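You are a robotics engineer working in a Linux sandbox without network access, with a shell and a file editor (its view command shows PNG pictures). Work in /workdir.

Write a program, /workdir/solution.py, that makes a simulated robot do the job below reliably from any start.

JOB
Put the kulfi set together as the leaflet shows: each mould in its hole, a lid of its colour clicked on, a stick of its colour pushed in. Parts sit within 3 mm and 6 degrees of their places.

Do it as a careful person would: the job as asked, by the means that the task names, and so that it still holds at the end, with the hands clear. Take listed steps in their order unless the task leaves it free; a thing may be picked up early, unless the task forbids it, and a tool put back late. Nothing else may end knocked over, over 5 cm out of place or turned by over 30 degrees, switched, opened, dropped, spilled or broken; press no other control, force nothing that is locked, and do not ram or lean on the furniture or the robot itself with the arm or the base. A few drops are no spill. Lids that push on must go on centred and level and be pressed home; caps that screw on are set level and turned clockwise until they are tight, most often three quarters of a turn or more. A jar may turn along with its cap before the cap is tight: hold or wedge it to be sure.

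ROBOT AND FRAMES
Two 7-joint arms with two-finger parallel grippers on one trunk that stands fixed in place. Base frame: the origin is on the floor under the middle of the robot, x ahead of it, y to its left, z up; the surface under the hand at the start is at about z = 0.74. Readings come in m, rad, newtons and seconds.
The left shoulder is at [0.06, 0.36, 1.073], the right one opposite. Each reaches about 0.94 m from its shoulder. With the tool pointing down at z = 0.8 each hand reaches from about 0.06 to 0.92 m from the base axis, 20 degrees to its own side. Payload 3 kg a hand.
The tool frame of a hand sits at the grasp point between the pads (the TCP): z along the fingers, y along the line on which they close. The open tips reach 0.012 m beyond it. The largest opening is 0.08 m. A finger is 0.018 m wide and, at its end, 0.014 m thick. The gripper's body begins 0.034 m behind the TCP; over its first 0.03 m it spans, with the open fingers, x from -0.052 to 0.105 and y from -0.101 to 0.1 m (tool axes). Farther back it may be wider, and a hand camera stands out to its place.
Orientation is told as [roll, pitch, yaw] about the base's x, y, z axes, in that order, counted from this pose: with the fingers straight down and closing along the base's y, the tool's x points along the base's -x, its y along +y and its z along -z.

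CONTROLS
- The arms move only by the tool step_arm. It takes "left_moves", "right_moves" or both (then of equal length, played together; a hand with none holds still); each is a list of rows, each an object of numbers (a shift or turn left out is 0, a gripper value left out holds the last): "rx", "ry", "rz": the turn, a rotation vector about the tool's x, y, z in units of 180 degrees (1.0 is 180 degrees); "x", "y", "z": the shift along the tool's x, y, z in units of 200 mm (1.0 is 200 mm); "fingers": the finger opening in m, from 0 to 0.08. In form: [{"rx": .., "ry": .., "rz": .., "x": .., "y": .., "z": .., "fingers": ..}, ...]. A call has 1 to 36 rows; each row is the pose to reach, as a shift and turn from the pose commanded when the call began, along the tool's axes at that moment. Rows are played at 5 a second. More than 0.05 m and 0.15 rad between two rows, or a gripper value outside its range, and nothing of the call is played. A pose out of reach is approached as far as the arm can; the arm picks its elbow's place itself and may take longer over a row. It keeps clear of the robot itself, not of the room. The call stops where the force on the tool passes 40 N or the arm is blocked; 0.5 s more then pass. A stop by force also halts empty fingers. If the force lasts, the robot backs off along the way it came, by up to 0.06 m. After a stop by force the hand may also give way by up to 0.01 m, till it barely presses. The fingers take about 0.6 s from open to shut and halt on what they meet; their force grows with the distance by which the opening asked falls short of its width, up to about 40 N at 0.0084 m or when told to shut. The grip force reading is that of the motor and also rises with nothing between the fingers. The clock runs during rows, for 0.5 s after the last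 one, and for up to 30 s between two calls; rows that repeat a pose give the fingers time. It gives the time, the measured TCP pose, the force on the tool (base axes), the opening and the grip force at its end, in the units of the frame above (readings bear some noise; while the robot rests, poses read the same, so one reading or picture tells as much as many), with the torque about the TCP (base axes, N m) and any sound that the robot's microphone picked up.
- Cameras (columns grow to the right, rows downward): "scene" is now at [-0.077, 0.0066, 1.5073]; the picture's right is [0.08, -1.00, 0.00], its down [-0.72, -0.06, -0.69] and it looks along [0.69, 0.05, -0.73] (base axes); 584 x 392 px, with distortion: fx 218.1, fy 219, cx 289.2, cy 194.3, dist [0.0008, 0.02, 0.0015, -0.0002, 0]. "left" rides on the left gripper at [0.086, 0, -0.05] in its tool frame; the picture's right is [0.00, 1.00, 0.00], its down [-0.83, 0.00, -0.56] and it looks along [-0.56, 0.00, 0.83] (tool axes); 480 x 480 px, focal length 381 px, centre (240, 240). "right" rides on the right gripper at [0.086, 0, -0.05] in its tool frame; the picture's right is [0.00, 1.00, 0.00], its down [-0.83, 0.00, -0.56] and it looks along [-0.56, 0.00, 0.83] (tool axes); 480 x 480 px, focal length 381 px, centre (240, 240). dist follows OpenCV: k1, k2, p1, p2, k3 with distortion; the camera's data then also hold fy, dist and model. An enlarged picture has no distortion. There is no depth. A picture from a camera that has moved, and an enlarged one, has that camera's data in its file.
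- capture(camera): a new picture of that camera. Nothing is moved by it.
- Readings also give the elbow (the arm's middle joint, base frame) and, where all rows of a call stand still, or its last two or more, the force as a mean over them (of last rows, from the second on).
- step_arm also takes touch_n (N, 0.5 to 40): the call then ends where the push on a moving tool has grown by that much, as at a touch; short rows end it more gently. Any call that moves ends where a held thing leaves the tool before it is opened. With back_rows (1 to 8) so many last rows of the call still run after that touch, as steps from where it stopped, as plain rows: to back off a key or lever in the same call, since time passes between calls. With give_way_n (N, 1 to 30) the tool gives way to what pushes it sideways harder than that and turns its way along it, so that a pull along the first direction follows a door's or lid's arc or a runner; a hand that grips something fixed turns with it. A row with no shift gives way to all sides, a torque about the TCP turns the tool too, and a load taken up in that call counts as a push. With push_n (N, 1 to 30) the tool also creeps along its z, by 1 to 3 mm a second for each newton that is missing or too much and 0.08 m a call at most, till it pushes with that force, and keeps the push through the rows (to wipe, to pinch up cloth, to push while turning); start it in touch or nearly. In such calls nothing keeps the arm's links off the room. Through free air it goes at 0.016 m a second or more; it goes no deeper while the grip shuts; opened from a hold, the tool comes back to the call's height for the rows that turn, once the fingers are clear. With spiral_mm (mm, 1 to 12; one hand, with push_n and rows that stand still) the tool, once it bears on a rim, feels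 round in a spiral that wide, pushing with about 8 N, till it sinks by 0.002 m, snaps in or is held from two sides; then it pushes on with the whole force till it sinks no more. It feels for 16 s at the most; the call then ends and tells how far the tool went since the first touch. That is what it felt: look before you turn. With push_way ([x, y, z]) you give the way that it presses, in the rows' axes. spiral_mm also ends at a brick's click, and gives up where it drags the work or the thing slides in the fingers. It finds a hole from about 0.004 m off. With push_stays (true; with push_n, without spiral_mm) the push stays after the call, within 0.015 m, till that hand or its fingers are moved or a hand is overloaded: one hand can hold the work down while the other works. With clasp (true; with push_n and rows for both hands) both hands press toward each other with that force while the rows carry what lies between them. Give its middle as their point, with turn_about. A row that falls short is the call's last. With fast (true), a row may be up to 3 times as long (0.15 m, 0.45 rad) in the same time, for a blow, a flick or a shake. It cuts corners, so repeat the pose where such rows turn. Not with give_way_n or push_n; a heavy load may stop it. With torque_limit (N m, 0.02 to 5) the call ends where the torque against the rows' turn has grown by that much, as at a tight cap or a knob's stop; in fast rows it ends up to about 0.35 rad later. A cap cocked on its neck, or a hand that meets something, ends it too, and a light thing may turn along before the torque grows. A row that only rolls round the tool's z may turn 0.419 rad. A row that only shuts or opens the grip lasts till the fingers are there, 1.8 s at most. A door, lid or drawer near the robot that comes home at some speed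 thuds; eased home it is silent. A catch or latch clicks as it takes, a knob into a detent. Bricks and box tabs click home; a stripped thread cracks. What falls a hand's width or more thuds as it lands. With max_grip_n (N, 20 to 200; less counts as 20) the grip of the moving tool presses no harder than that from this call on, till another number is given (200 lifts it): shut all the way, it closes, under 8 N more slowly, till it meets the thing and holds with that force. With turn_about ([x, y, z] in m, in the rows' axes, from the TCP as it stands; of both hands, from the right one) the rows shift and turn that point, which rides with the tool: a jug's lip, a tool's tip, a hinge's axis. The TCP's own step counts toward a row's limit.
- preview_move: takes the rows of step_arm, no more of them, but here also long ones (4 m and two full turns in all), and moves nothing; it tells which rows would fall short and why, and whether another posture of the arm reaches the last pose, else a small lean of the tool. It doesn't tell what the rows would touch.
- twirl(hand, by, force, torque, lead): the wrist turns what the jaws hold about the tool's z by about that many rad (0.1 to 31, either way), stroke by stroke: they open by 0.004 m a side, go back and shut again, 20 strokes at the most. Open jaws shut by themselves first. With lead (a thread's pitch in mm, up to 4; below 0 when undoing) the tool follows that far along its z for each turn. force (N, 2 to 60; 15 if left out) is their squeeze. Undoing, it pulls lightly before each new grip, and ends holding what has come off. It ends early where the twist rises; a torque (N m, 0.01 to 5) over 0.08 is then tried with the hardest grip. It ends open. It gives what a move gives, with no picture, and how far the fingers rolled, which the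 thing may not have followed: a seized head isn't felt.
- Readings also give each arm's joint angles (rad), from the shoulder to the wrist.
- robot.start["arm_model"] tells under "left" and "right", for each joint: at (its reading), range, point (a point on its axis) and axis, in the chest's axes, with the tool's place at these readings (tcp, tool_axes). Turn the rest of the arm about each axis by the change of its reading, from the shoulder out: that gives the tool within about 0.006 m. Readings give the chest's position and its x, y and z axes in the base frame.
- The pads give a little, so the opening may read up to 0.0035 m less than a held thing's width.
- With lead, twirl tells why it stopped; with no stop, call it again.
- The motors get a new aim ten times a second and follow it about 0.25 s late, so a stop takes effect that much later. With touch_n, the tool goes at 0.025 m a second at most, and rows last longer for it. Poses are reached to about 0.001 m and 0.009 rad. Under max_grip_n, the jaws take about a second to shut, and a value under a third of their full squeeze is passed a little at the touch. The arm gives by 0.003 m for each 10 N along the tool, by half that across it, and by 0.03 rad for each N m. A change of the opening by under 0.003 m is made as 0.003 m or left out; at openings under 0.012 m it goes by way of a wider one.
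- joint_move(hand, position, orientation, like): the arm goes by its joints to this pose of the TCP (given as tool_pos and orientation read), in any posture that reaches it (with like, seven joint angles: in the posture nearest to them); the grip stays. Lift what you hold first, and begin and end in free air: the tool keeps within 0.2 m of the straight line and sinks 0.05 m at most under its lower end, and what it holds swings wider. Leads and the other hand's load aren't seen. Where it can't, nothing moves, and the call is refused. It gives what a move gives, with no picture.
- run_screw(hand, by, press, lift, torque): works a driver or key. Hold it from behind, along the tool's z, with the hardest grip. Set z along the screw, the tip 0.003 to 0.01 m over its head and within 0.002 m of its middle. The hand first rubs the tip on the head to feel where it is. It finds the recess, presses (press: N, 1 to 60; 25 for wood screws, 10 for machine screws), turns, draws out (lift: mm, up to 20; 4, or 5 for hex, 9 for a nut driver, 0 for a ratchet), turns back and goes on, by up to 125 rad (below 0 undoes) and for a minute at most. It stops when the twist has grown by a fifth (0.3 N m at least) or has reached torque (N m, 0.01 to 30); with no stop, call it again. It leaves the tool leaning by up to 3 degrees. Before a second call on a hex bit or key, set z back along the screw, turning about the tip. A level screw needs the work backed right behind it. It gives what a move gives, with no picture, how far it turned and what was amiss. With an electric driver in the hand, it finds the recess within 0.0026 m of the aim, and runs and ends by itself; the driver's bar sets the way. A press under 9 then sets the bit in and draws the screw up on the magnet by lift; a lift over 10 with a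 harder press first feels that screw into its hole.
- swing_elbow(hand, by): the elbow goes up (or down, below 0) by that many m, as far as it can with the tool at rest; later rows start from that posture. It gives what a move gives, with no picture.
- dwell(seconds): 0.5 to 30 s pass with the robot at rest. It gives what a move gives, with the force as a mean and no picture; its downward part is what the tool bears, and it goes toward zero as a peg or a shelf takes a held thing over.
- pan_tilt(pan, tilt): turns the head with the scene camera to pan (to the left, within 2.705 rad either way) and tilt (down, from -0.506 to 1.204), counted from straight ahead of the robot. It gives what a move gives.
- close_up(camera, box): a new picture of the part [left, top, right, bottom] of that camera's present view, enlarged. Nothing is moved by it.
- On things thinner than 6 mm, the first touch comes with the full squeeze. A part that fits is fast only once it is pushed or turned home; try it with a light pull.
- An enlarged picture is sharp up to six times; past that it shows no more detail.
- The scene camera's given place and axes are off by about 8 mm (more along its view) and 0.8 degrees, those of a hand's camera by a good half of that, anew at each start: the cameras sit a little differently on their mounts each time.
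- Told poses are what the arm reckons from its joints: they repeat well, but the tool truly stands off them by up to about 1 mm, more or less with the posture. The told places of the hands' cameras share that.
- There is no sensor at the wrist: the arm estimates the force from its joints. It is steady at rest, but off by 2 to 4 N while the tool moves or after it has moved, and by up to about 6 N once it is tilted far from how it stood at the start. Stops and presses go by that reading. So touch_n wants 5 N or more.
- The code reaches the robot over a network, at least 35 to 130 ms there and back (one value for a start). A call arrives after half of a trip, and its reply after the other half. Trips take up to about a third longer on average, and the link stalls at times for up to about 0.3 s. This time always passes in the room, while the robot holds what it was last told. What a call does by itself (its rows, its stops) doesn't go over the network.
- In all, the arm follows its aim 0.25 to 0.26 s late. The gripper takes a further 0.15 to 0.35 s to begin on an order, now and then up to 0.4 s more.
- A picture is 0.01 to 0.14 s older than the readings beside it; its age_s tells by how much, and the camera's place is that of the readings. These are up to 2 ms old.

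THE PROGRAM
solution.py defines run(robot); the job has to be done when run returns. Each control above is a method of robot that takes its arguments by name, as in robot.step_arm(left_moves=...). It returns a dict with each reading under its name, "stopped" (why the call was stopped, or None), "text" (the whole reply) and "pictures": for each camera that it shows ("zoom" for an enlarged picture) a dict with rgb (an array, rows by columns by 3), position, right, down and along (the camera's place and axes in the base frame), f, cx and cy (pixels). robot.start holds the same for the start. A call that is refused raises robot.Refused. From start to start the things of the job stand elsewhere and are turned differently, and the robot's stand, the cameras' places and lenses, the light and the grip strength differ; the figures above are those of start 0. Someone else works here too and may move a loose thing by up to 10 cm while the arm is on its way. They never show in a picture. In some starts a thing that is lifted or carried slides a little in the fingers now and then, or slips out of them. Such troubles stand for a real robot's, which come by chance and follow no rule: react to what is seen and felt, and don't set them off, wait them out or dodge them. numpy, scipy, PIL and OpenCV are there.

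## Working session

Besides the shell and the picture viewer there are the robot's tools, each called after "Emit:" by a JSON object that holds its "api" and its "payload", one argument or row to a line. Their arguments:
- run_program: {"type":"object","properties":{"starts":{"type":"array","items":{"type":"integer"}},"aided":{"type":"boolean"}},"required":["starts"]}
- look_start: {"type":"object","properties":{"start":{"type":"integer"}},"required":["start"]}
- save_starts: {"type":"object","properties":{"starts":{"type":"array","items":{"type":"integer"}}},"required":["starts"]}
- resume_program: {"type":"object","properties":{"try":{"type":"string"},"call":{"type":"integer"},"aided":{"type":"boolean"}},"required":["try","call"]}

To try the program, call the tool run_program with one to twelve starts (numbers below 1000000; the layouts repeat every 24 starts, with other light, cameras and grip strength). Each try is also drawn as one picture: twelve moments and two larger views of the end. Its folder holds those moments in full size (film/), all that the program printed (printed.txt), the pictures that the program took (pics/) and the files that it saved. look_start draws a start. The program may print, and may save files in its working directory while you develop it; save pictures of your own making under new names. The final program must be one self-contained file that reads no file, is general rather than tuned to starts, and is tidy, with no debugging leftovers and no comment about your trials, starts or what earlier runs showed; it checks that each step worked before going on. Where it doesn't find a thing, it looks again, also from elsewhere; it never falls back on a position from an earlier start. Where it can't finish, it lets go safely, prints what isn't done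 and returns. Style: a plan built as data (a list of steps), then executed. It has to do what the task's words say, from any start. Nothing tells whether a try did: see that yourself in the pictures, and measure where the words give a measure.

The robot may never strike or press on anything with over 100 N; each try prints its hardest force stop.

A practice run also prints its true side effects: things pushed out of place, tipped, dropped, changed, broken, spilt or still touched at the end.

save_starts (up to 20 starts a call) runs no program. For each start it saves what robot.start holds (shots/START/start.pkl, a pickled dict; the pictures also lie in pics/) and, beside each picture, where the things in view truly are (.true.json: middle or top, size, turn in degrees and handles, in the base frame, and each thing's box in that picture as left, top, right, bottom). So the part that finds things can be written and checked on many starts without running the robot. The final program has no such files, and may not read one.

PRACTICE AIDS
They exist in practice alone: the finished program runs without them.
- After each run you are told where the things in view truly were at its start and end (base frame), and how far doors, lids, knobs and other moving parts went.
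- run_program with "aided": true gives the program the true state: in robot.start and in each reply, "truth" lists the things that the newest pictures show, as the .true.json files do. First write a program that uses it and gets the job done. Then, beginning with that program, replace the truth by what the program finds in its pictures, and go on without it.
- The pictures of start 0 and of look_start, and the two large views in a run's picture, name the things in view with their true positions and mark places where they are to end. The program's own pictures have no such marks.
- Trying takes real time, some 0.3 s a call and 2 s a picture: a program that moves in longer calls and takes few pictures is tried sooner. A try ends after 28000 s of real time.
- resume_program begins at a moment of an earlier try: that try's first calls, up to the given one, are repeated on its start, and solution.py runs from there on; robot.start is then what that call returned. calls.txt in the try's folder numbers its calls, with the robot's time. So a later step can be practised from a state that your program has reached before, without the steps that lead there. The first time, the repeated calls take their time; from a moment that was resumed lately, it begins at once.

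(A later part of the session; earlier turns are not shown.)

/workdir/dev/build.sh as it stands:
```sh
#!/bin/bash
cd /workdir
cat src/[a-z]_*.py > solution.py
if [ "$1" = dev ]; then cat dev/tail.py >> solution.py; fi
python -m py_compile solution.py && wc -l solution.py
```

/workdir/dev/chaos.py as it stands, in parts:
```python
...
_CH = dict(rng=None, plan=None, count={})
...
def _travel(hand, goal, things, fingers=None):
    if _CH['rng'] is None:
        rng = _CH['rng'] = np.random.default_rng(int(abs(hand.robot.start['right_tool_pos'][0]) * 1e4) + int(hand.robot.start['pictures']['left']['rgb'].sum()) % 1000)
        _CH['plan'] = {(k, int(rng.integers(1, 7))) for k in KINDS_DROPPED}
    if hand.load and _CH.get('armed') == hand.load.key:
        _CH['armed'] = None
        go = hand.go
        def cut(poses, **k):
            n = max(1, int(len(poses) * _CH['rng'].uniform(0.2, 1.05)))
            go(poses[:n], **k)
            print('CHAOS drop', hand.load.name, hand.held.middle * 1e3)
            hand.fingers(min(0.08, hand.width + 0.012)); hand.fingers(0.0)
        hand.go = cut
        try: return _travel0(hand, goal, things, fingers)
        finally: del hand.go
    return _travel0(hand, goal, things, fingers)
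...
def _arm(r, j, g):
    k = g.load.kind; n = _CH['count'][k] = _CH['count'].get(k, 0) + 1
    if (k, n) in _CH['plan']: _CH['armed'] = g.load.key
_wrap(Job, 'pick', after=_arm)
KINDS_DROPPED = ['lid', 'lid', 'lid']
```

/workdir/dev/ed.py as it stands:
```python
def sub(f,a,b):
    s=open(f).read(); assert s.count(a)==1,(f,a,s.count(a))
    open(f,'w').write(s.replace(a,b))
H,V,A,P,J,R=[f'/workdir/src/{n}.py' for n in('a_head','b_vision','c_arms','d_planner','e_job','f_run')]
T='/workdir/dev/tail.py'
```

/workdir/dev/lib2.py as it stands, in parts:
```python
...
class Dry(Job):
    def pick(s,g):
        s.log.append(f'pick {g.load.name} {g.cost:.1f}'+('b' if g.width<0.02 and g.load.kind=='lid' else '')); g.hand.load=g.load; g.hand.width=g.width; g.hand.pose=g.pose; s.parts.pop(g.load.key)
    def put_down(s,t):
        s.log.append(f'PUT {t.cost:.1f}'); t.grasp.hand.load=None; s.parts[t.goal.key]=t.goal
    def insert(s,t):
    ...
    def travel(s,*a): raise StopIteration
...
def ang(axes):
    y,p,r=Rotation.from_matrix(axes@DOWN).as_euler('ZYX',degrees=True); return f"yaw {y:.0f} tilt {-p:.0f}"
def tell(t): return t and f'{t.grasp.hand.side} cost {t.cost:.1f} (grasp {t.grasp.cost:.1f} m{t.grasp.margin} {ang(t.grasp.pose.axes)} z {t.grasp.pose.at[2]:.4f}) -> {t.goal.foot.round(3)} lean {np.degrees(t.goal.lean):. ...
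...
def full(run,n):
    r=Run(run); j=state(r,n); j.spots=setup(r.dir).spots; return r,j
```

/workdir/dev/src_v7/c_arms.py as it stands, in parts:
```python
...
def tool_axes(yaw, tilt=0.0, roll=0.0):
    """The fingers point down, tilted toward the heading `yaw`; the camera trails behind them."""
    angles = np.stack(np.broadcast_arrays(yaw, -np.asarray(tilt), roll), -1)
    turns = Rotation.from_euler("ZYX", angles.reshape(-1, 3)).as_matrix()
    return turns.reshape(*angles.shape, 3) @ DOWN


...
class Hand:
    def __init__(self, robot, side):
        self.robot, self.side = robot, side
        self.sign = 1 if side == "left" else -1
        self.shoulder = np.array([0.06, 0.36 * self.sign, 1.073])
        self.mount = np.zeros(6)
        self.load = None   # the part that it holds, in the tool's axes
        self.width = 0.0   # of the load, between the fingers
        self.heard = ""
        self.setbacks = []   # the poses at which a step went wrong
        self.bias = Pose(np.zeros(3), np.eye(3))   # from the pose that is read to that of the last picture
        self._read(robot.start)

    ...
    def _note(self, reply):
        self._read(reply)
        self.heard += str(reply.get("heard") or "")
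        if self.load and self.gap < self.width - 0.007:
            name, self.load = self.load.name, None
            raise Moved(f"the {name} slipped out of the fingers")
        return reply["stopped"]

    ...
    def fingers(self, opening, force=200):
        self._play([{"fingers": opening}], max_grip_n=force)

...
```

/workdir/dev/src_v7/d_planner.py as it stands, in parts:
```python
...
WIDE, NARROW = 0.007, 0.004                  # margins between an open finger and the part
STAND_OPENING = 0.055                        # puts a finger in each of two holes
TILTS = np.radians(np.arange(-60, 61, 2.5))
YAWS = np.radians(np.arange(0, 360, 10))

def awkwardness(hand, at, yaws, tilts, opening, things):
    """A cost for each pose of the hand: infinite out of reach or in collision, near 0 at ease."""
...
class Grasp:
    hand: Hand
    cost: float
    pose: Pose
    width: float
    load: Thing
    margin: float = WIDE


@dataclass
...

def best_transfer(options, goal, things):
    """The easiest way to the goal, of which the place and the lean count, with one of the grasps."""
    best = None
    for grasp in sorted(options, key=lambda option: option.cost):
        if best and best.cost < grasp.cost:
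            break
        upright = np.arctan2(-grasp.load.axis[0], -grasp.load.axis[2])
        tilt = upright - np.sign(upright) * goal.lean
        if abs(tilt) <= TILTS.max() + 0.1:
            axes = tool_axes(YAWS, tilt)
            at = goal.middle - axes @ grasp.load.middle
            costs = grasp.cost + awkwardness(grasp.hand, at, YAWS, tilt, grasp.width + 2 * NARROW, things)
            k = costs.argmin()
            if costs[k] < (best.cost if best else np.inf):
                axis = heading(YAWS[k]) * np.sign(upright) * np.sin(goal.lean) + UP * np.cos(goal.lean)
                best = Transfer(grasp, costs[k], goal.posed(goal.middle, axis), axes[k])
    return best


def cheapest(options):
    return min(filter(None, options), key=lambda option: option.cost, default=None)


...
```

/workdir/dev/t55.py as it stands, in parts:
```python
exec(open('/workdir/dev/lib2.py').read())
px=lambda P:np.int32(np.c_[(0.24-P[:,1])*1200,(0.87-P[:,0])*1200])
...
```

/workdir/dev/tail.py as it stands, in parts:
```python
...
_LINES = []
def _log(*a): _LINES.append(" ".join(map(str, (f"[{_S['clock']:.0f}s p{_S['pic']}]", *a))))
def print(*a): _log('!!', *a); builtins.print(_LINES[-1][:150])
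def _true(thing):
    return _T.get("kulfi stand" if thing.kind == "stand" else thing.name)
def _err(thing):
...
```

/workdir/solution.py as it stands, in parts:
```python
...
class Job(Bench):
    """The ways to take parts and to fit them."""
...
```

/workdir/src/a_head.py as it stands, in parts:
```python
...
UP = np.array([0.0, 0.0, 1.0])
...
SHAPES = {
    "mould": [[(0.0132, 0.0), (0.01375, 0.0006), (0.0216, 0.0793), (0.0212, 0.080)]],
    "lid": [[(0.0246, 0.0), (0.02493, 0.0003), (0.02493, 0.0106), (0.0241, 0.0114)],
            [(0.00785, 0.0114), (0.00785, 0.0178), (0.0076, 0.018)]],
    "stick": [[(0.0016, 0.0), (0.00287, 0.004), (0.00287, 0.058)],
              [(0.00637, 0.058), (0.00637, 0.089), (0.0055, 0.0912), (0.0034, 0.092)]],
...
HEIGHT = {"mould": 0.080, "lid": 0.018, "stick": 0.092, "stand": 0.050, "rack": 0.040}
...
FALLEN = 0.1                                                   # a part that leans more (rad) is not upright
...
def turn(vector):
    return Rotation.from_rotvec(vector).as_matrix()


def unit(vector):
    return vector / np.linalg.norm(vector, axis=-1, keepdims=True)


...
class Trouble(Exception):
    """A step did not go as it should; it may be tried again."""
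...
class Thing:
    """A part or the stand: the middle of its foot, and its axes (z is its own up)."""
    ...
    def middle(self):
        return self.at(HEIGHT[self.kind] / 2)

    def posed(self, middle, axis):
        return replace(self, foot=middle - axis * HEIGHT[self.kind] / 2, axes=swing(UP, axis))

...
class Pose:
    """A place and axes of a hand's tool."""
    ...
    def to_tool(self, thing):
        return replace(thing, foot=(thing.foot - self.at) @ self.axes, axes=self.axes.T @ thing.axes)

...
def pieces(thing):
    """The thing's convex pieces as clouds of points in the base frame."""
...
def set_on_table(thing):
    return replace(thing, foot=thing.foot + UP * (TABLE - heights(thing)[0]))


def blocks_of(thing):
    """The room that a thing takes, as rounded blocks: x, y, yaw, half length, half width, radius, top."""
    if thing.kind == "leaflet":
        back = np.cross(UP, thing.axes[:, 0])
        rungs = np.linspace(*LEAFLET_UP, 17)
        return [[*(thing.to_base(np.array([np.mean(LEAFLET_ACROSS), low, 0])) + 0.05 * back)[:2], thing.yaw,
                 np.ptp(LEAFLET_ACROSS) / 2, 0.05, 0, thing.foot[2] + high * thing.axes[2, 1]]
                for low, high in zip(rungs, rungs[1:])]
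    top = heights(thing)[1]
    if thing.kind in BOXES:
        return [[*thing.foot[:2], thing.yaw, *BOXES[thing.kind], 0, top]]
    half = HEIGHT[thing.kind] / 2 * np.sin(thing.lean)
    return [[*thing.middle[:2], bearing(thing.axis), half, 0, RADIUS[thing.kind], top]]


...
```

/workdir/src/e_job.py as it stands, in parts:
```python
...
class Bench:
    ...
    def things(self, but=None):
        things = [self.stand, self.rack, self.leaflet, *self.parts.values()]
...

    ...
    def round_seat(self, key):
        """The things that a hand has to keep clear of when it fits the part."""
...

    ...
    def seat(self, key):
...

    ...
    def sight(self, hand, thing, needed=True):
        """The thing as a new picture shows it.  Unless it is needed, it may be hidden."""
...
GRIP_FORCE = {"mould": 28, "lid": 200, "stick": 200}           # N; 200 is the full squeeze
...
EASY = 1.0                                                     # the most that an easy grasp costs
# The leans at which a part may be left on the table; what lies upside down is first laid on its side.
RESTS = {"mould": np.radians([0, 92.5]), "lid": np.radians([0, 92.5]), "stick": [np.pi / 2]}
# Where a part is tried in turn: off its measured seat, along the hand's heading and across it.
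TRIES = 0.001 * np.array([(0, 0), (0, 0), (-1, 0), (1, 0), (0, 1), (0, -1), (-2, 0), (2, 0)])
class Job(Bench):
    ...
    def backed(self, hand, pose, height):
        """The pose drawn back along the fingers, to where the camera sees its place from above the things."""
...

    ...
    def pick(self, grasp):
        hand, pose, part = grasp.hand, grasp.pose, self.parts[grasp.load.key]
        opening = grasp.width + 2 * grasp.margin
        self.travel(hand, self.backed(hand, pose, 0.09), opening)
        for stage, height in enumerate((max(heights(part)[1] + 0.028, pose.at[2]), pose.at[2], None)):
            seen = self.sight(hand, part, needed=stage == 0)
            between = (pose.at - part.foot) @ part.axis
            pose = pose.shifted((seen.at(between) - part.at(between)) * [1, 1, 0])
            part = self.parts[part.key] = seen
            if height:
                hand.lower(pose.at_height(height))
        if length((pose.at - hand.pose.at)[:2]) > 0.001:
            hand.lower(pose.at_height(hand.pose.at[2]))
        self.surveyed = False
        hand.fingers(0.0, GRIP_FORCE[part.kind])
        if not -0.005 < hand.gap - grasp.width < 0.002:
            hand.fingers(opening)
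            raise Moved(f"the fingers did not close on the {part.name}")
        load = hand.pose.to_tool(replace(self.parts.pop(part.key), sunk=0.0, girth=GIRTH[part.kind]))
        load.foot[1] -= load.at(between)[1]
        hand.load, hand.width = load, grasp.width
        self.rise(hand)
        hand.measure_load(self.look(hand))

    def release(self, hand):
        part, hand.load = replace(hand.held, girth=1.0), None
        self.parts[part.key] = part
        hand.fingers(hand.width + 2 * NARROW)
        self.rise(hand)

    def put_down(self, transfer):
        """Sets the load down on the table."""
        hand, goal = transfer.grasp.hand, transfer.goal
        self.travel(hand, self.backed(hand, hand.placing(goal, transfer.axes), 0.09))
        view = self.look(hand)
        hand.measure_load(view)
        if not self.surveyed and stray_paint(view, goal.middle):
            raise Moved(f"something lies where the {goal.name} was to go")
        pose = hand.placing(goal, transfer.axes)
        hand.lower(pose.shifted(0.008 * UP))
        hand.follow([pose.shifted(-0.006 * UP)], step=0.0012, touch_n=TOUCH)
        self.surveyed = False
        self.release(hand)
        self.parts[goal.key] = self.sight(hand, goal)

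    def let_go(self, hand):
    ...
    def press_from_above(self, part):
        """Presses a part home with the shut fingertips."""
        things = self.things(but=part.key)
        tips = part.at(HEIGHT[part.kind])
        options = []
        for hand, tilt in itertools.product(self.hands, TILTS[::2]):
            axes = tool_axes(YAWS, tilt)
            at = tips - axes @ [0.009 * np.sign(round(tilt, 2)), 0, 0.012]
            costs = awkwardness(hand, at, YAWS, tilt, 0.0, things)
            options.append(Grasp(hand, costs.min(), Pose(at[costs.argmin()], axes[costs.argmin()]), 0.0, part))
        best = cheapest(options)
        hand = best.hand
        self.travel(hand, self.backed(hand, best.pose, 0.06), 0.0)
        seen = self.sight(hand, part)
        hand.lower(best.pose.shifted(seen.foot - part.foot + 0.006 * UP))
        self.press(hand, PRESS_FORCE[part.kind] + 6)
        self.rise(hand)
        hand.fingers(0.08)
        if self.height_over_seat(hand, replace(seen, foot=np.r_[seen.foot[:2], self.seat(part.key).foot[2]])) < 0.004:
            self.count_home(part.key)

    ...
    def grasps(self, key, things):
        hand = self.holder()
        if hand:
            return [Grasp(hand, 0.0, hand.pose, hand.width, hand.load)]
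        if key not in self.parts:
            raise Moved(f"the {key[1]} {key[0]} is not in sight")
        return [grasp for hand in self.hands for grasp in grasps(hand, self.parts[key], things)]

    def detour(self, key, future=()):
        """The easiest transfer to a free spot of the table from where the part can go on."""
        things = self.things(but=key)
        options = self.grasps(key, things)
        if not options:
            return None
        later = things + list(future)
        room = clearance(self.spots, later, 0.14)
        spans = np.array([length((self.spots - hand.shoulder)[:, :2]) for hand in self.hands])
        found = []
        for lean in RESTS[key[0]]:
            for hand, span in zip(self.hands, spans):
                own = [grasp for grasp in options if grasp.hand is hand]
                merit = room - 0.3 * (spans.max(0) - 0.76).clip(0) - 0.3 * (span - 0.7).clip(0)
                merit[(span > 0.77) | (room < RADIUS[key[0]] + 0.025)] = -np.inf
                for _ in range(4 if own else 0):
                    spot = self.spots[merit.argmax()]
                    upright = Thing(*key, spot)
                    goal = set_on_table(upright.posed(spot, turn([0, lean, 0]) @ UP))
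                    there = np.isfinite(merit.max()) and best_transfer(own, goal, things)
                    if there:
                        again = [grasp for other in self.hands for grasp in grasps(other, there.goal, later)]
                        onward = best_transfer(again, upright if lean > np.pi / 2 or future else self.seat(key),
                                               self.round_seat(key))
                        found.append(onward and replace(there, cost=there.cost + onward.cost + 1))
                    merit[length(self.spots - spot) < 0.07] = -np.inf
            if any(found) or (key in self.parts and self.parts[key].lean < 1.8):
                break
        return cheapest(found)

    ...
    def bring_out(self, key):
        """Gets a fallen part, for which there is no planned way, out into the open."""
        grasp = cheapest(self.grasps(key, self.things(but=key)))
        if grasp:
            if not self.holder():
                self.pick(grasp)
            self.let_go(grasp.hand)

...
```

```bash
cd /workdir; cat > dev/e1.py <<'E'
exec(open('/workdir/dev/ed.py').read())
sub(A,'''        self.width = 0.0   # of the load, between the fingers
''','''        self.grasp = None   # by which it was taken
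''')
sub(A,'''        if self.load and self.gap < self.width - 0.007:''','''        if self.load and abs(self.gap - self.grasp.width) > 0.007:''')
sub(P,'''    margin: float = WIDE

''','''    margin: float = WIDE   # below 0, the fingers spread inside the part

    def opening(self, margin=WIDE):
        return self.width + 2 * min(margin, self.margin)

''')
sub(P,'''STAND_OPENING = 0.055                        # puts a finger in each of two holes
''','''STAND_OPENING = 0.055                        # puts a finger in each of two holes
SPREAD = 0.011                               # the opening at which the fingers fill a lid's hollow
''')
sub(P,'''YAWS, tilt, grasp.width + 2 * NARROW, things)''','''YAWS, tilt, grasp.opening(NARROW), things)''')
sub(P,'''def best_transfer(''','''def touches(hands, part, tips, tilts, things):
    """For every hand and tilt, the easiest pose that has the shut fingertips at the point `tips`."""
    found = []
    for hand, tilt in itertools.product(hands, tilts):
        axes = tool_axes(YAWS, tilt)
        at = tips - axes @ [0.009 * np.sign(round(tilt, 2)), 0, 0.012]
        costs = awkwardness(hand, at, YAWS, tilt, 0.0, things)
        if np.isfinite(costs.min()):
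            pose = Pose(at[costs.argmin()], axes[costs.argmin()])
            found.append(Grasp(hand, costs.min(), pose, 0.0, pose.to_tool(part), 0.0))
    return found


def spreading_grasps(hands, part, things):
    """Those that take an upturned lid from within; they need no room round it."""
    if part.kind != "lid" or part.lean < np.pi - 0.25:
        return []
    return [replace(touch, width=SPREAD, margin=-SPREAD / 2) for touch in touches(hands, part, part.at(0.006), [0.0], things)]


def best_transfer(''')
sub(J,'''# The leans at which a part may be left on the table; what lies upside down is first laid on its side.
RESTS = {"mould": np.radians([0, 92.5]), "lid": np.radians([0, 92.5]), "stick": [np.pi / 2]}
''','''# The leans at which a part may be let go on the table; what lies upside down is first laid on its side.
RESTS = {"mould": np.radians([0, 92.5]), "lid": np.radians([0, 20, 92.5]), "stick": [np.pi / 2]}
''')
sub(J,'''        opening = grasp.width + 2 * grasp.margin
        self.travel(hand, self.backed(hand, pose, 0.09), opening)
''','''        self.travel(hand, self.backed(hand, pose, 0.09), grasp.opening())
''')
sub(J,'''        hand.fingers(0.0, GRIP_FORCE[part.kind])
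        if not -0.005 < hand.gap - grasp.width < 0.002:
            hand.fingers(opening)
''','''        hand.fingers(0.0 if grasp.margin > 0 else 2 * SPREAD, GRIP_FORCE[part.kind])
        if not -0.005 < (hand.gap - grasp.width) * np.sign(grasp.margin) < 0.002:
            hand.fingers(grasp.opening())
''')
sub(J,'''        hand.load, hand.width = load, grasp.width
''','''        hand.load, hand.grasp = load, grasp
''')
sub(J,'''        hand.fingers(hand.width + 2 * NARROW)
''','''        hand.fingers(hand.grasp.opening(NARROW))
''')
sub(J,'''        self.parts[goal.key] = self.sight(hand, goal)
''','''        self.parts[goal.key] = self.sight(hand, settled(goal))
''')
sub(J,'''        things = self.things(but=part.key)
        tips = part.at(HEIGHT[part.kind])
        options = []
        for hand, tilt in itertools.product(self.hands, TILTS[::2]):
            axes = tool_axes(YAWS, tilt)
            at = tips - axes @ [0.009 * np.sign(round(tilt, 2)), 0, 0.012]
            costs = awkwardness(hand, at, YAWS, tilt, 0.0, things)
            options.append(Grasp(hand, costs.min(), Pose(at[costs.argmin()], axes[costs.argmin()]), 0.0, part))
        best = cheapest(options)
        hand = best.hand
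''','''        best = cheapest(touches(self.hands, part, part.at(HEIGHT[part.kind]), TILTS[::2], self.things(but=part.key)))
        if not best:
            raise Trouble(f"no hand can press the {part.name}")
        hand = best.hand
''')
sub(J,'''            return [Grasp(hand, 0.0, hand.pose, hand.width, hand.load)]
''','''            return [replace(hand.grasp, cost=0.0, pose=hand.pose, load=hand.load)]
''')
sub(J,'''                    upright = Thing(*key, spot)
                    goal = set_on_table(upright.posed(spot, turn([0, lean, 0]) @ UP))
                    there = np.isfinite(merit.max()) and best_transfer(own, goal, things)
                    if there:
                        again = [grasp for other in self.hands for grasp in grasps(other, there.goal, later)]
                        onward = best_transfer(again, upright if lean > np.pi / 2 or future else self.seat(key),
                                               self.round_seat(key))
''','''                    there = np.isfinite(merit.max()) and best_transfer(own, leaning(key, spot, lean), things)
                    if there:
                        again = [grasp for other in self.hands for grasp in grasps(other, settled(there.goal), later)]
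                        then = (leaning(key, spot, RESTS[key[0]][-2]) if lean > np.pi / 2 else
                                leaning(key, spot, 0) if future else self.seat(key))
                        onward = best_transfer(again, then, self.round_seat(key))
''')
sub(J,'''        for lean in RESTS[key[0]]:
            for hand''','''        for lean in RESTS[key[0]]:
            if any(found) or (key in self.parts and lean > max(RESTS[key[0]][0], self.parts[key].lean - 0.3)):
                break
            for hand''')
sub(J,'''            if any(found) or (key in self.parts and self.parts[key].lean < 1.8):
                break
''','')
sub(H,'''def blocks_of(thing):''','''def leaning(key, spot, lean):
    return set_on_table(Thing(*key, spot).posed(spot, turn([0, lean, 0]) @ UP))


def settled(part):
    """A part that is let go on the table nearly upright comes to stand."""
    return leaning(part.key, part.middle, 0) if part.lean < 0.5 else part


def blocks_of(thing):''')
sub(J,'''        grasp = cheapest(self.grasps(key, self.things(but=key)))
        if grasp:
''','''        things = self.things(but=key)
        grasp = cheapest(self.grasps(key, things) or spreading_grasps(self.hands, self.parts[key], things))
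        if grasp:
''')
sub('/workdir/dev/chaos.py','hand.fingers(min(0.08, hand.width + 0.012)); hand.fingers(0.0)','hand.fingers(min(0.08, hand.grasp.width + 0.012)); hand.fingers(0.0)')
sub('/workdir/dev/chaos.py',"if (k, n) in _CH['plan']:","if (k, n) in _CH['plan'] and g.margin > 0:")
for f in ('lib2','t24'): sub(f'/workdir/dev/{f}.py','g.hand.width=g.width','g.hand.grasp=g')
sub('/workdir/dev/lib2.py','s.parts[t.goal.key]=t.goal','s.parts[t.goal.key]=settled(t.goal)')
sub(T,"def print(*a): _log('!!', *a); builtins.print(_LINES[-1][:150])","def print(*a):\n    _log('!!', *a)\n    if a[0].startswith(('END', 'Not done')): builtins.print(_LINES[-1][:110])")
E
python dev/e1.py; cat > dev/t56.py <<'E'
exec(open('/workdir/dev/lib2.py').read())
for run,n,key in (('033_start71',161,('lid','yellow')),('033_start71',271,('lid','yellow')),('033_start68',410,('lid','red')),('033_start78',225,('lid','yellow')),('033_start79',196,('lid','red')),('033_start79',140,('lid','red')),
  ('033_start66',140,('lid','red')),('033_start75',107,('lid','yellow')),('033_start77',149,('lid','purple')),('033_start77',209,('lid','purple'))):
    r,j=full(run,n); j=j; print(run,j.parts[key].middle,'%.0f'%np.degrees(j.parts[key].lean))
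    print('   spread',[(g.hand.side,round(g.cost,1),ang(g.pose.axes)) for g in spreading_grasps(j.hands,j.parts[key],j.things(but=key))])
    for _ in range(3):
        t0=time.time(); G=j.grasps(key,j.things(but=key)); d=best_transfer(G,j.seat(key),j.round_seat(key)); t=d if d and d.cost<2 else cheapest([d,j.detour(key)])
        print('   ','direct' if t is d else 'detour',tell(t),'%.0fs'%(time.time()-t0))
        if not t or t is d: break
        g=settled(t.goal)
        if g.lean>1: g=set_on_table(g.posed(g.middle,unit(g.axis*[1,1,0])))
        j.parts[key]=g
E
python dev/t56.py
```

```text
033_start71 [ 0.8  -0.38  0.75] 179
   spread [('right', np.float64(0.0), 'yaw 40 tilt -0')]
    detour right cost 6.1 (grasp 0.8 m0.007 yaw 40 tilt 30 z 0.7584) -> [ 0.59 -0.52  0.77] lean 92 yaw 30 tilt -58 2s
    detour right cost 2.5 (grasp 0.6 m0.007 yaw 30 tilt 32 z 0.7708) -> [ 0.58 -0.52  0.75] lean 20 yaw 30 tilt -38 2s
    direct right cost 0.0 (grasp 0.0 m0.007 yaw 30 tilt 5 z 0.7545) -> [0.75 0.01 0.82] lean 0 yaw 50 tilt 5 0s
033_start71 [ 0.72 -0.26  0.75] 179
   spread [('right', np.float64(0.0), 'yaw 50 tilt -0')]
    detour right cost 6.0 (grasp 0.8 m0.007 yaw 50 tilt 30 z 0.7587) -> [ 0.59 -0.35  0.77] lean 92 yaw 40 tilt -58 2s
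    detour right cost 2.5 (grasp 0.6 m0.007 yaw 40 tilt 32 z 0.7708) -> [ 0.66 -0.28  0.75] lean 20 yaw 50 tilt -37 2s
    direct right cost 0.0 (grasp 0.0 m0.007 yaw 50 tilt 5 z 0.7545) -> [0.75 0.   0.82] lean 0 yaw 40 tilt 5 0s
033_start68 [ 0.76 -0.22  0.75] 179
   spread [('right', np.float64(0.0), 'yaw 60 tilt -0')]
    detour right cost 6.1 (grasp 0.8 m0.007 yaw 60 tilt 30 z 0.7582) -> [ 0.53 -0.33  0.77] lean 92 yaw 50 tilt -58 2s
    detour right cost 2.6 (grasp 0.6 m0.007 yaw 50 tilt 32 z 0.7708) -> [ 0.66 -0.3   0.75] lean 20 yaw 50 tilt -38 2s
    direct right cost 0.1 (grasp 0.1 m0.007 yaw 50 tilt 10 z 0.7552) -> [0.71 0.1  0.82] lean 0 yaw 60 tilt 10 0s
033_start78 [ 0.55 -0.18  0.75] 179
   spread [('left', np.float64(0.0), 'yaw -90 tilt -0'), ('right', np.float64(0.0), 'yaw 70 tilt -0')]
    detour left cost 6.0 (grasp 0.8 m0.007 yaw -90 tilt 30 z 0.7586) -> [0.53 0.39 0.77] lean 92 yaw -40 tilt -58 5s
    detour left cost 2.5 (grasp 0.6 m0.007 yaw -40 tilt 32 z 0.7708) -> [0.53 0.4  0.75] lean 20 yaw -40 tilt -38 2s
    direct left cost 0.0 (grasp 0.0 m0.007 yaw -40 tilt -0 z 0.7538) -> [0.72 0.03 0.82] lean 0 yaw -100 tilt -0 0s
033_start79 [ 0.54 -0.46  0.75] 179
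   spread [('right', np.float64(0.0), 'yaw 30 tilt -0')]
    detour right cost 6.2 (grasp 0.8 m0.007 yaw 30 tilt 30 z 0.7582) -> [ 0.54 -0.37  0.77] lean 92 yaw 40 tilt -58 3s
    detour right cost 2.5 (grasp 0.6 m0.007 yaw 40 tilt 32 z 0.7708) -> [0.49 0.26 0.75] lean 20 yaw 150 tilt -37 2s
    direct left cost 0.0 (grasp 0.0 m0.007 yaw -60 tilt -0 z 0.7538) -> [0.71 0.07 0.82] lean 0 yaw -60 tilt -0 0s
033_start79 [ 0.8  -0.01  0.75] 178
   spread []
    direct None 1s
033_start66 [0.67 0.03 0.8 ] 178
   spread []
    direct None 1s
033_start75 [0.69 0.01 0.8 ] 178
   spread [('left', np.float64(0.9), 'yaw -110 tilt -0'), ('right', np.float64(0.9), 'yaw 70 tilt -0')]
    direct None 1s
033_start77 [0.63 0.02 0.8 ] 179
   spread [('left', np.float64(1.1), 'yaw -50 tilt -0'), ('right', np.float64(1.2), 'yaw 130 tilt -0')]
    direct None 1s
033_start77 [0.63 0.02 0.8 ] 179
   spread []
    direct None 1s
```

```bash
cd /workdir; cat > dev/e1.py <<'E'
exec(open('/workdir/dev/ed.py').read())
sub(H,'''    half = HEIGHT[thing.kind] / 2 * np.sin(thing.lean)
''','''    if thing.kind == "lid" and thing.lean < FALLEN:
        return [[*thing.middle[:2], 0, 0, 0, max(piece)[0], cloud[:, 2].max()]
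                for piece, cloud in zip(SHAPES["lid"], pieces(thing))]
    half = HEIGHT[thing.kind] / 2 * np.sin(thing.lean)
''')
E
python dev/e1.py; sed -i "s/^for run,n,key in ((.*$/for run,n,key in (/" dev/t56.py; python dev/t56.py
```

```text
033_start66 [0.67 0.03 0.8 ] 178
   spread [('left', np.float64(0.5), 'yaw -40 tilt -0'), ('right', np.float64(0.5), 'yaw 140 tilt -0')]
    direct None 1s
033_start75 [0.69 0.01 0.8 ] 178
   spread [('left', np.float64(0.8), 'yaw -110 tilt -0'), ('right', np.float64(0.8), 'yaw 70 tilt -0')]
    direct None 1s
033_start77 [0.63 0.02 0.8 ] 179
   spread [('left', np.float64(0.6), 'yaw -50 tilt -0'), ('right', np.float64(0.6), 'yaw 130 tilt -0')]
    direct None 1s
033_start77 [0.63 0.02 0.8 ] 179
   spread [('left', np.float64(0.6), 'yaw -140 tilt -0'), ('right', np.float64(0.6), 'yaw 40 tilt -0')]
    direct None 1s
```

```bash
cd /workdir; cat >> dev/resume.py <<'E'
print('call', [l.split()[0] for l in open(r.dir+'/calls.txt') if 'capture' in l][n-1])
E
python dev/resume.py 033_start77 209
```

```text
1982 solution.py
call 518
```

Emit:
{"api": "resume_program", "payload": {
  "try": "033_start77",
  "call": 518,
  "aided": true
}}

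```text
start 77: the program ran to its end; ended at 1662 s after 405 calls; force stops 0; side effects: none; picture: runs/034_start77/film.png
truly, at the start (base frame, m): kulfi stand middle [0.698, 0.034, 0.765], turned -160.0 degrees; red mould middle [0.663, 0.209, 0.78], turned -96.0 degrees; red stick middle [0.506, -0.028, 0.791], turned -93.0 degrees; yellow mould middle [0.52, 0.183, 0.78], turned 174.0 degrees; yellow stick middle [0.514, 0.107, 0.791], turned -93.0 degrees; green mould middle [0.489, 0.271, 0.78], turned 167.0 degrees; green stick middle [0.504, -0.073, 0.791], turned -93.0 degrees; blue mould middle [0.733, 0.313, 0.78], turned 76.0 degrees; blue stick middle [0.509, 0.017, 0.791], turned -93.0 degrees; pink mould middle [0.593, 0.378, 0.78], turned 99.0 degrees; pink stick middle [0.502, -0.118, 0.791], turned -93.0 degrees; purple mould middle [0.785, 0.216, 0.78], turned -19.0 degrees; purple stick middle [0.511, 0.062, 0.791], turned -93.0 degrees; red lid middle [0.718, -0.135, 0.749], turned -105.0 degrees; yellow lid middle [0.677, -0.272, 0.749], turned 120.0 degrees; green lid middle [0.61, -0.138, 0.749], turned 88.0 degrees
truly, at the end (base frame, m): kulfi stand middle [0.668, 0.019, 0.765], turned -179.0 degrees; red mould middle [0.738, -0.014, 0.788], turned -86.0 degrees; red stick middle [0.739, -0.014, 0.826], turned -83.0 degrees; yellow mould middle [0.668, -0.016, 0.788], turned 134.0 degrees; yellow stick middle [0.668, -0.016, 0.826], turned -103.0 degrees; green mould middle [0.599, -0.017, 0.788], turned 147.0 degrees; green stick middle [0.599, -0.017, 0.826], turned -83.0 degrees; blue mould middle [0.738, 0.055, 0.788], turned 76.0 degrees; blue stick middle [0.739, 0.054, 0.826], turned -133.0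 degrees; pink mould middle [0.667, 0.053, 0.788], turned 89.0 degrees; pink stick middle [0.667, 0.054, 0.826], turned -74.0 degrees; purple mould middle [0.597, 0.054, 0.788], turned -27.0 degrees; purple stick middle [0.598, 0.054, 0.826], turned -83.0 degrees; red lid middle [0.738, -0.014, 0.829], turned -124.0 degrees; yellow lid middle [0.668, -0.016, 0.829], turned 116.0 degrees; green lid middle [0.599, -0.017, 0.829], turned 17.0 degrees
[1662s p164] !! END cpu 112 home 18
```

```bash
cd /workdir; grep -v "seated sup" runs/034_start77/log.txt | cut -c1-190 | sed -n 1,62p
```

```text
[940s p6]    unwind right [-0.045, -0.709, -0.429, 2.538, -0.29, 1.278, -0.298]
[958s p12] FIND ALL
[978s p18]    found; weak [] missing [] home 11
[978s p18] LEARNT ['red', 'yellow', 'green', 'blue', 'pink', 'purple'] [[-0.7, -5.7, -10.0, -0.9, 3.1, 0.9], [-4.4, 1.5, -2.5, -5.0, 4.0, -3.2]]
[978s p18]    sup [0.9, 0.78, 0.0, 0.85, 0.82, 0.7, 0.74, 0.84, 0.82, 0.0, 0.0, 0.0, 0.0, 0.0, 0.0, 0.0, 0.0, 0.0, 0.81, 0.0, 0.0]
[978s p18] PICK purple lid right cost 0.62 w 11 at [634.3  21.2 807.6] lean 179 yaw 40 tilt -0
[994s p19]    sight purple lid sup 0.94 shift [-0.1 -1.3  0.3] 
[998s p20]    sight purple lid sup 0.94 shift [0. 0. 0.] 
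[999s p21]    sight purple lid sup 0.94 shift [0. 0. 0.] 
[1006s p22]    load sup 0.79 moved 11.1 foot [-7.4  0.1 15.9] axis [ 5.2 -1.6] 
[1006s p22] !!  LET GO purple lid
[1020s p22] !! fit the purple lid: the purple lid had to be left in the open
[1057s p34] FIND ALL
[1105s p46] !! SEARCH ('lid', 'purple') ('sup 0.99 lean 178', array([ 667. , -200.5,  748.7]), '', None)
[1105s p46]    found; weak [] missing [] home 11
[1105s p46] PICK purple lid right cost 0.80 w 50 at [ 666.8 -200.5  757.7] lean 178 yaw 60 tilt 30
[1119s p47]    sight purple lid sup 0.93 shift [-0.1  0.  -0.4] 
[1125s p48]    sight purple lid sup 0.93 shift [0.8 0.9 0. ] 
[1127s p49]    sight purple lid sup 0.93 shift [-0.5 -1.   0.9] 
[1130s p49]    stop stopped in row 5 (right hand): the held thing left the tool; the commanded pose is now the measured one None heard None z 0.8662 F [0.3, 1.2, 0.1] gap 0.0082
[1130s p49] !! fit the purple lid: the purple lid slipped out of the fingers
[1166s p61] FIND ALL
[1220s p73] !! SEARCH ('lid', 'purple') ('sup 0.98 lean 179', array([ 635.4, -255.8,  748.6]), '', None)
[1220s p73]    found; weak [] missing [] home 11
[1220s p73] PICK purple lid right cost 0.84 w 50 at [ 635.2 -255.8  757.6] lean 179 yaw 110 tilt 30
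[1235s p73]    unwind right [-2.527, 1.117, 2.288, 2.491, -0.742, 1.576, 0.138]
[1246s p74]    sight purple lid sup 0.91 shift [ 0.9 -0.5  0.7] 
[1251s p75]    sight purple lid sup 0.96 shift [-0.2  0.1  0. ] 
[1253s p76]    sight purple lid sup 0.89 shift [0.2 0.2 0.4] 
[1256s p77]    load sup 0.89 moved 0.2 foot [-3.4 -0.   1.6] axis [29.2 -0.2] 
[1256s p77]  PUT cost 5.00 [ 533.1 -293.1  765.4] lean 92 yaw 50 tilt -57
[1264s p78]    load sup 0.92 moved 0.3 foot [-3.2 -0.   1.4] axis [29.3 -0.1] 
[1276s p78]    stop touch 7.0 heard None z 0.7700 F [-2.4, 0.4, 2.4] gap 0.0488
[1279s p79]    sight purple lid sup 0.91 shift [ 2.5  1.7 -0.5] 
[1279s p79] PICK purple lid right cost 0.64 w 50 at [ 535.5 -291.5  764.9] lean 91 yaw 50 tilt 32
[1286s p80]    sight purple lid sup 0.94 shift [-0.4 -0.5  0.6] 
[1290s p81]    sight purple lid sup 0.93 shift [-0.3 -0.3  0.3] 
[1292s p82]    sight purple lid sup 0.95 shift [ 0.1 -0.1 -0.3] 
[1296s p83]    load sup 0.94 moved 0.5 foot [-5.2  0.   8.7] axis [48.4 -0.4] 
[1296s p83]  PUT cost 1.90 [ 529.3 -297.6  748.4] lean 20 yaw 50 tilt -38
[1301s p83]    stop stopped in row 9 (right hand): the held thing left the tool; the commanded pose is now the measured one None heard thud z 0.8832 F [-0.2, -0.5, 0.9] gap 0.0
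[1301s p83] !! fit the purple lid: the purple lid slipped out of the fingers
[1321s p89]    unwind right [0.318, -0.874, -0.698, 2.52, -0.525, 1.386, -0.073]
[1340s p95] FIND ALL
[1368s p101]    unwind left [-0.082, -0.705, -0.401, 2.538, -0.271, 1.278, -0.312]
[1389s p107] !! SEARCH ('lid', 'purple') ('sup 0.97 lean 0', array([ 587. , -217.8,  748.8]), '', None)
[1389s p107]    found; weak [] missing [] home 11
[1389s p107] PICK purple lid right cost 0.02 w 50 at [ 587.  -217.8  739.8] lean 0 yaw 110 tilt -0
[1397s p107]    unwind right [-2.557, 1.082, 2.306, 2.491, -0.716, 1.553, 0.122]
[1407s p108]    sight purple lid sup 0.93 shift [ 0.6 -0.3  0.2] 
[1411s p109]    sight purple lid sup 0.96 shift [-0.2 -0.1  0.5] 
[1413s p110]    sight purple lid sup 0.96 shift [ 0.1  0.1 -0.2] 
[1416s p111]    load sup 0.95 moved 0.3 foot [ 0.3 -0.1 13. ] axis [-0.4  0.4] 
[1416s p111]  INSERT cost 0.04 [596.1  53.3 820. ] yaw 140 tilt 0
[1421s p112]    load sup 0.94 moved 0.3 foot [ 0.  -0.1 13.2] axis [-0.3  0.3] 
[1421s p112]    seat off [ 0.5 -0.   0.3] 
[1428s p113]    stop touch 7.0 heard None z 0.8393 F [0.9, 0.4, 1.5] gap 0.0482
[1428s p113]    servo hover [ 0.2 -0.6 -0.8] end [0.2 0.5]
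[1430s p114]    load sup 0.94 moved 0.4 foot [ 0.4  0.  13.1] axis [-3.2 -0.3] 
[1430s p114]    seat off [ 0.5 -0.2  0.2] 
[1438s p115]    stop touch 7.0 heard None z 0.8340 F [0.3, -0.1, 0.5] gap 0.0478
[1438s p115]    servo hover [ 0.  -0.1 -0.2] end [-0.2 -0.2]
```

```bash
cd /workdir; cat >> dev/chaos.py <<'E'
_mp1 = make_plan
def make_plan(colours): return [s for s in _mp1(colours) if s.part[:1] != ('stick',) or 'stick' in KINDS_DROPPED]
_as = Job.assemble
def _assemble(j, *key):
    try: return _as(j, *key)
    except Trouble as t:
        if 'found no way' in str(t):
            _CH[key] = _CH.get(key, 0) + 1
            if _CH[key] >= 2: next(s for s in _CH['steps'] if s.part == key).failures = 99
        raise
Job.assemble = _assemble
_mp2 = make_plan
def make_plan(colours):
    _CH['steps'] = _mp2(colours); return _CH['steps']
E
sed -i "s/^KINDS_DROPPED = .*/KINDS_DROPPED = ['lid'] * 6/; s/rng.integers(1, 7)/rng.integers(1, 10)/" dev/chaos.py; dev/build.sh dev; cat dev/chaos.py >> solution.py
```

```text
1982 solution.py
```

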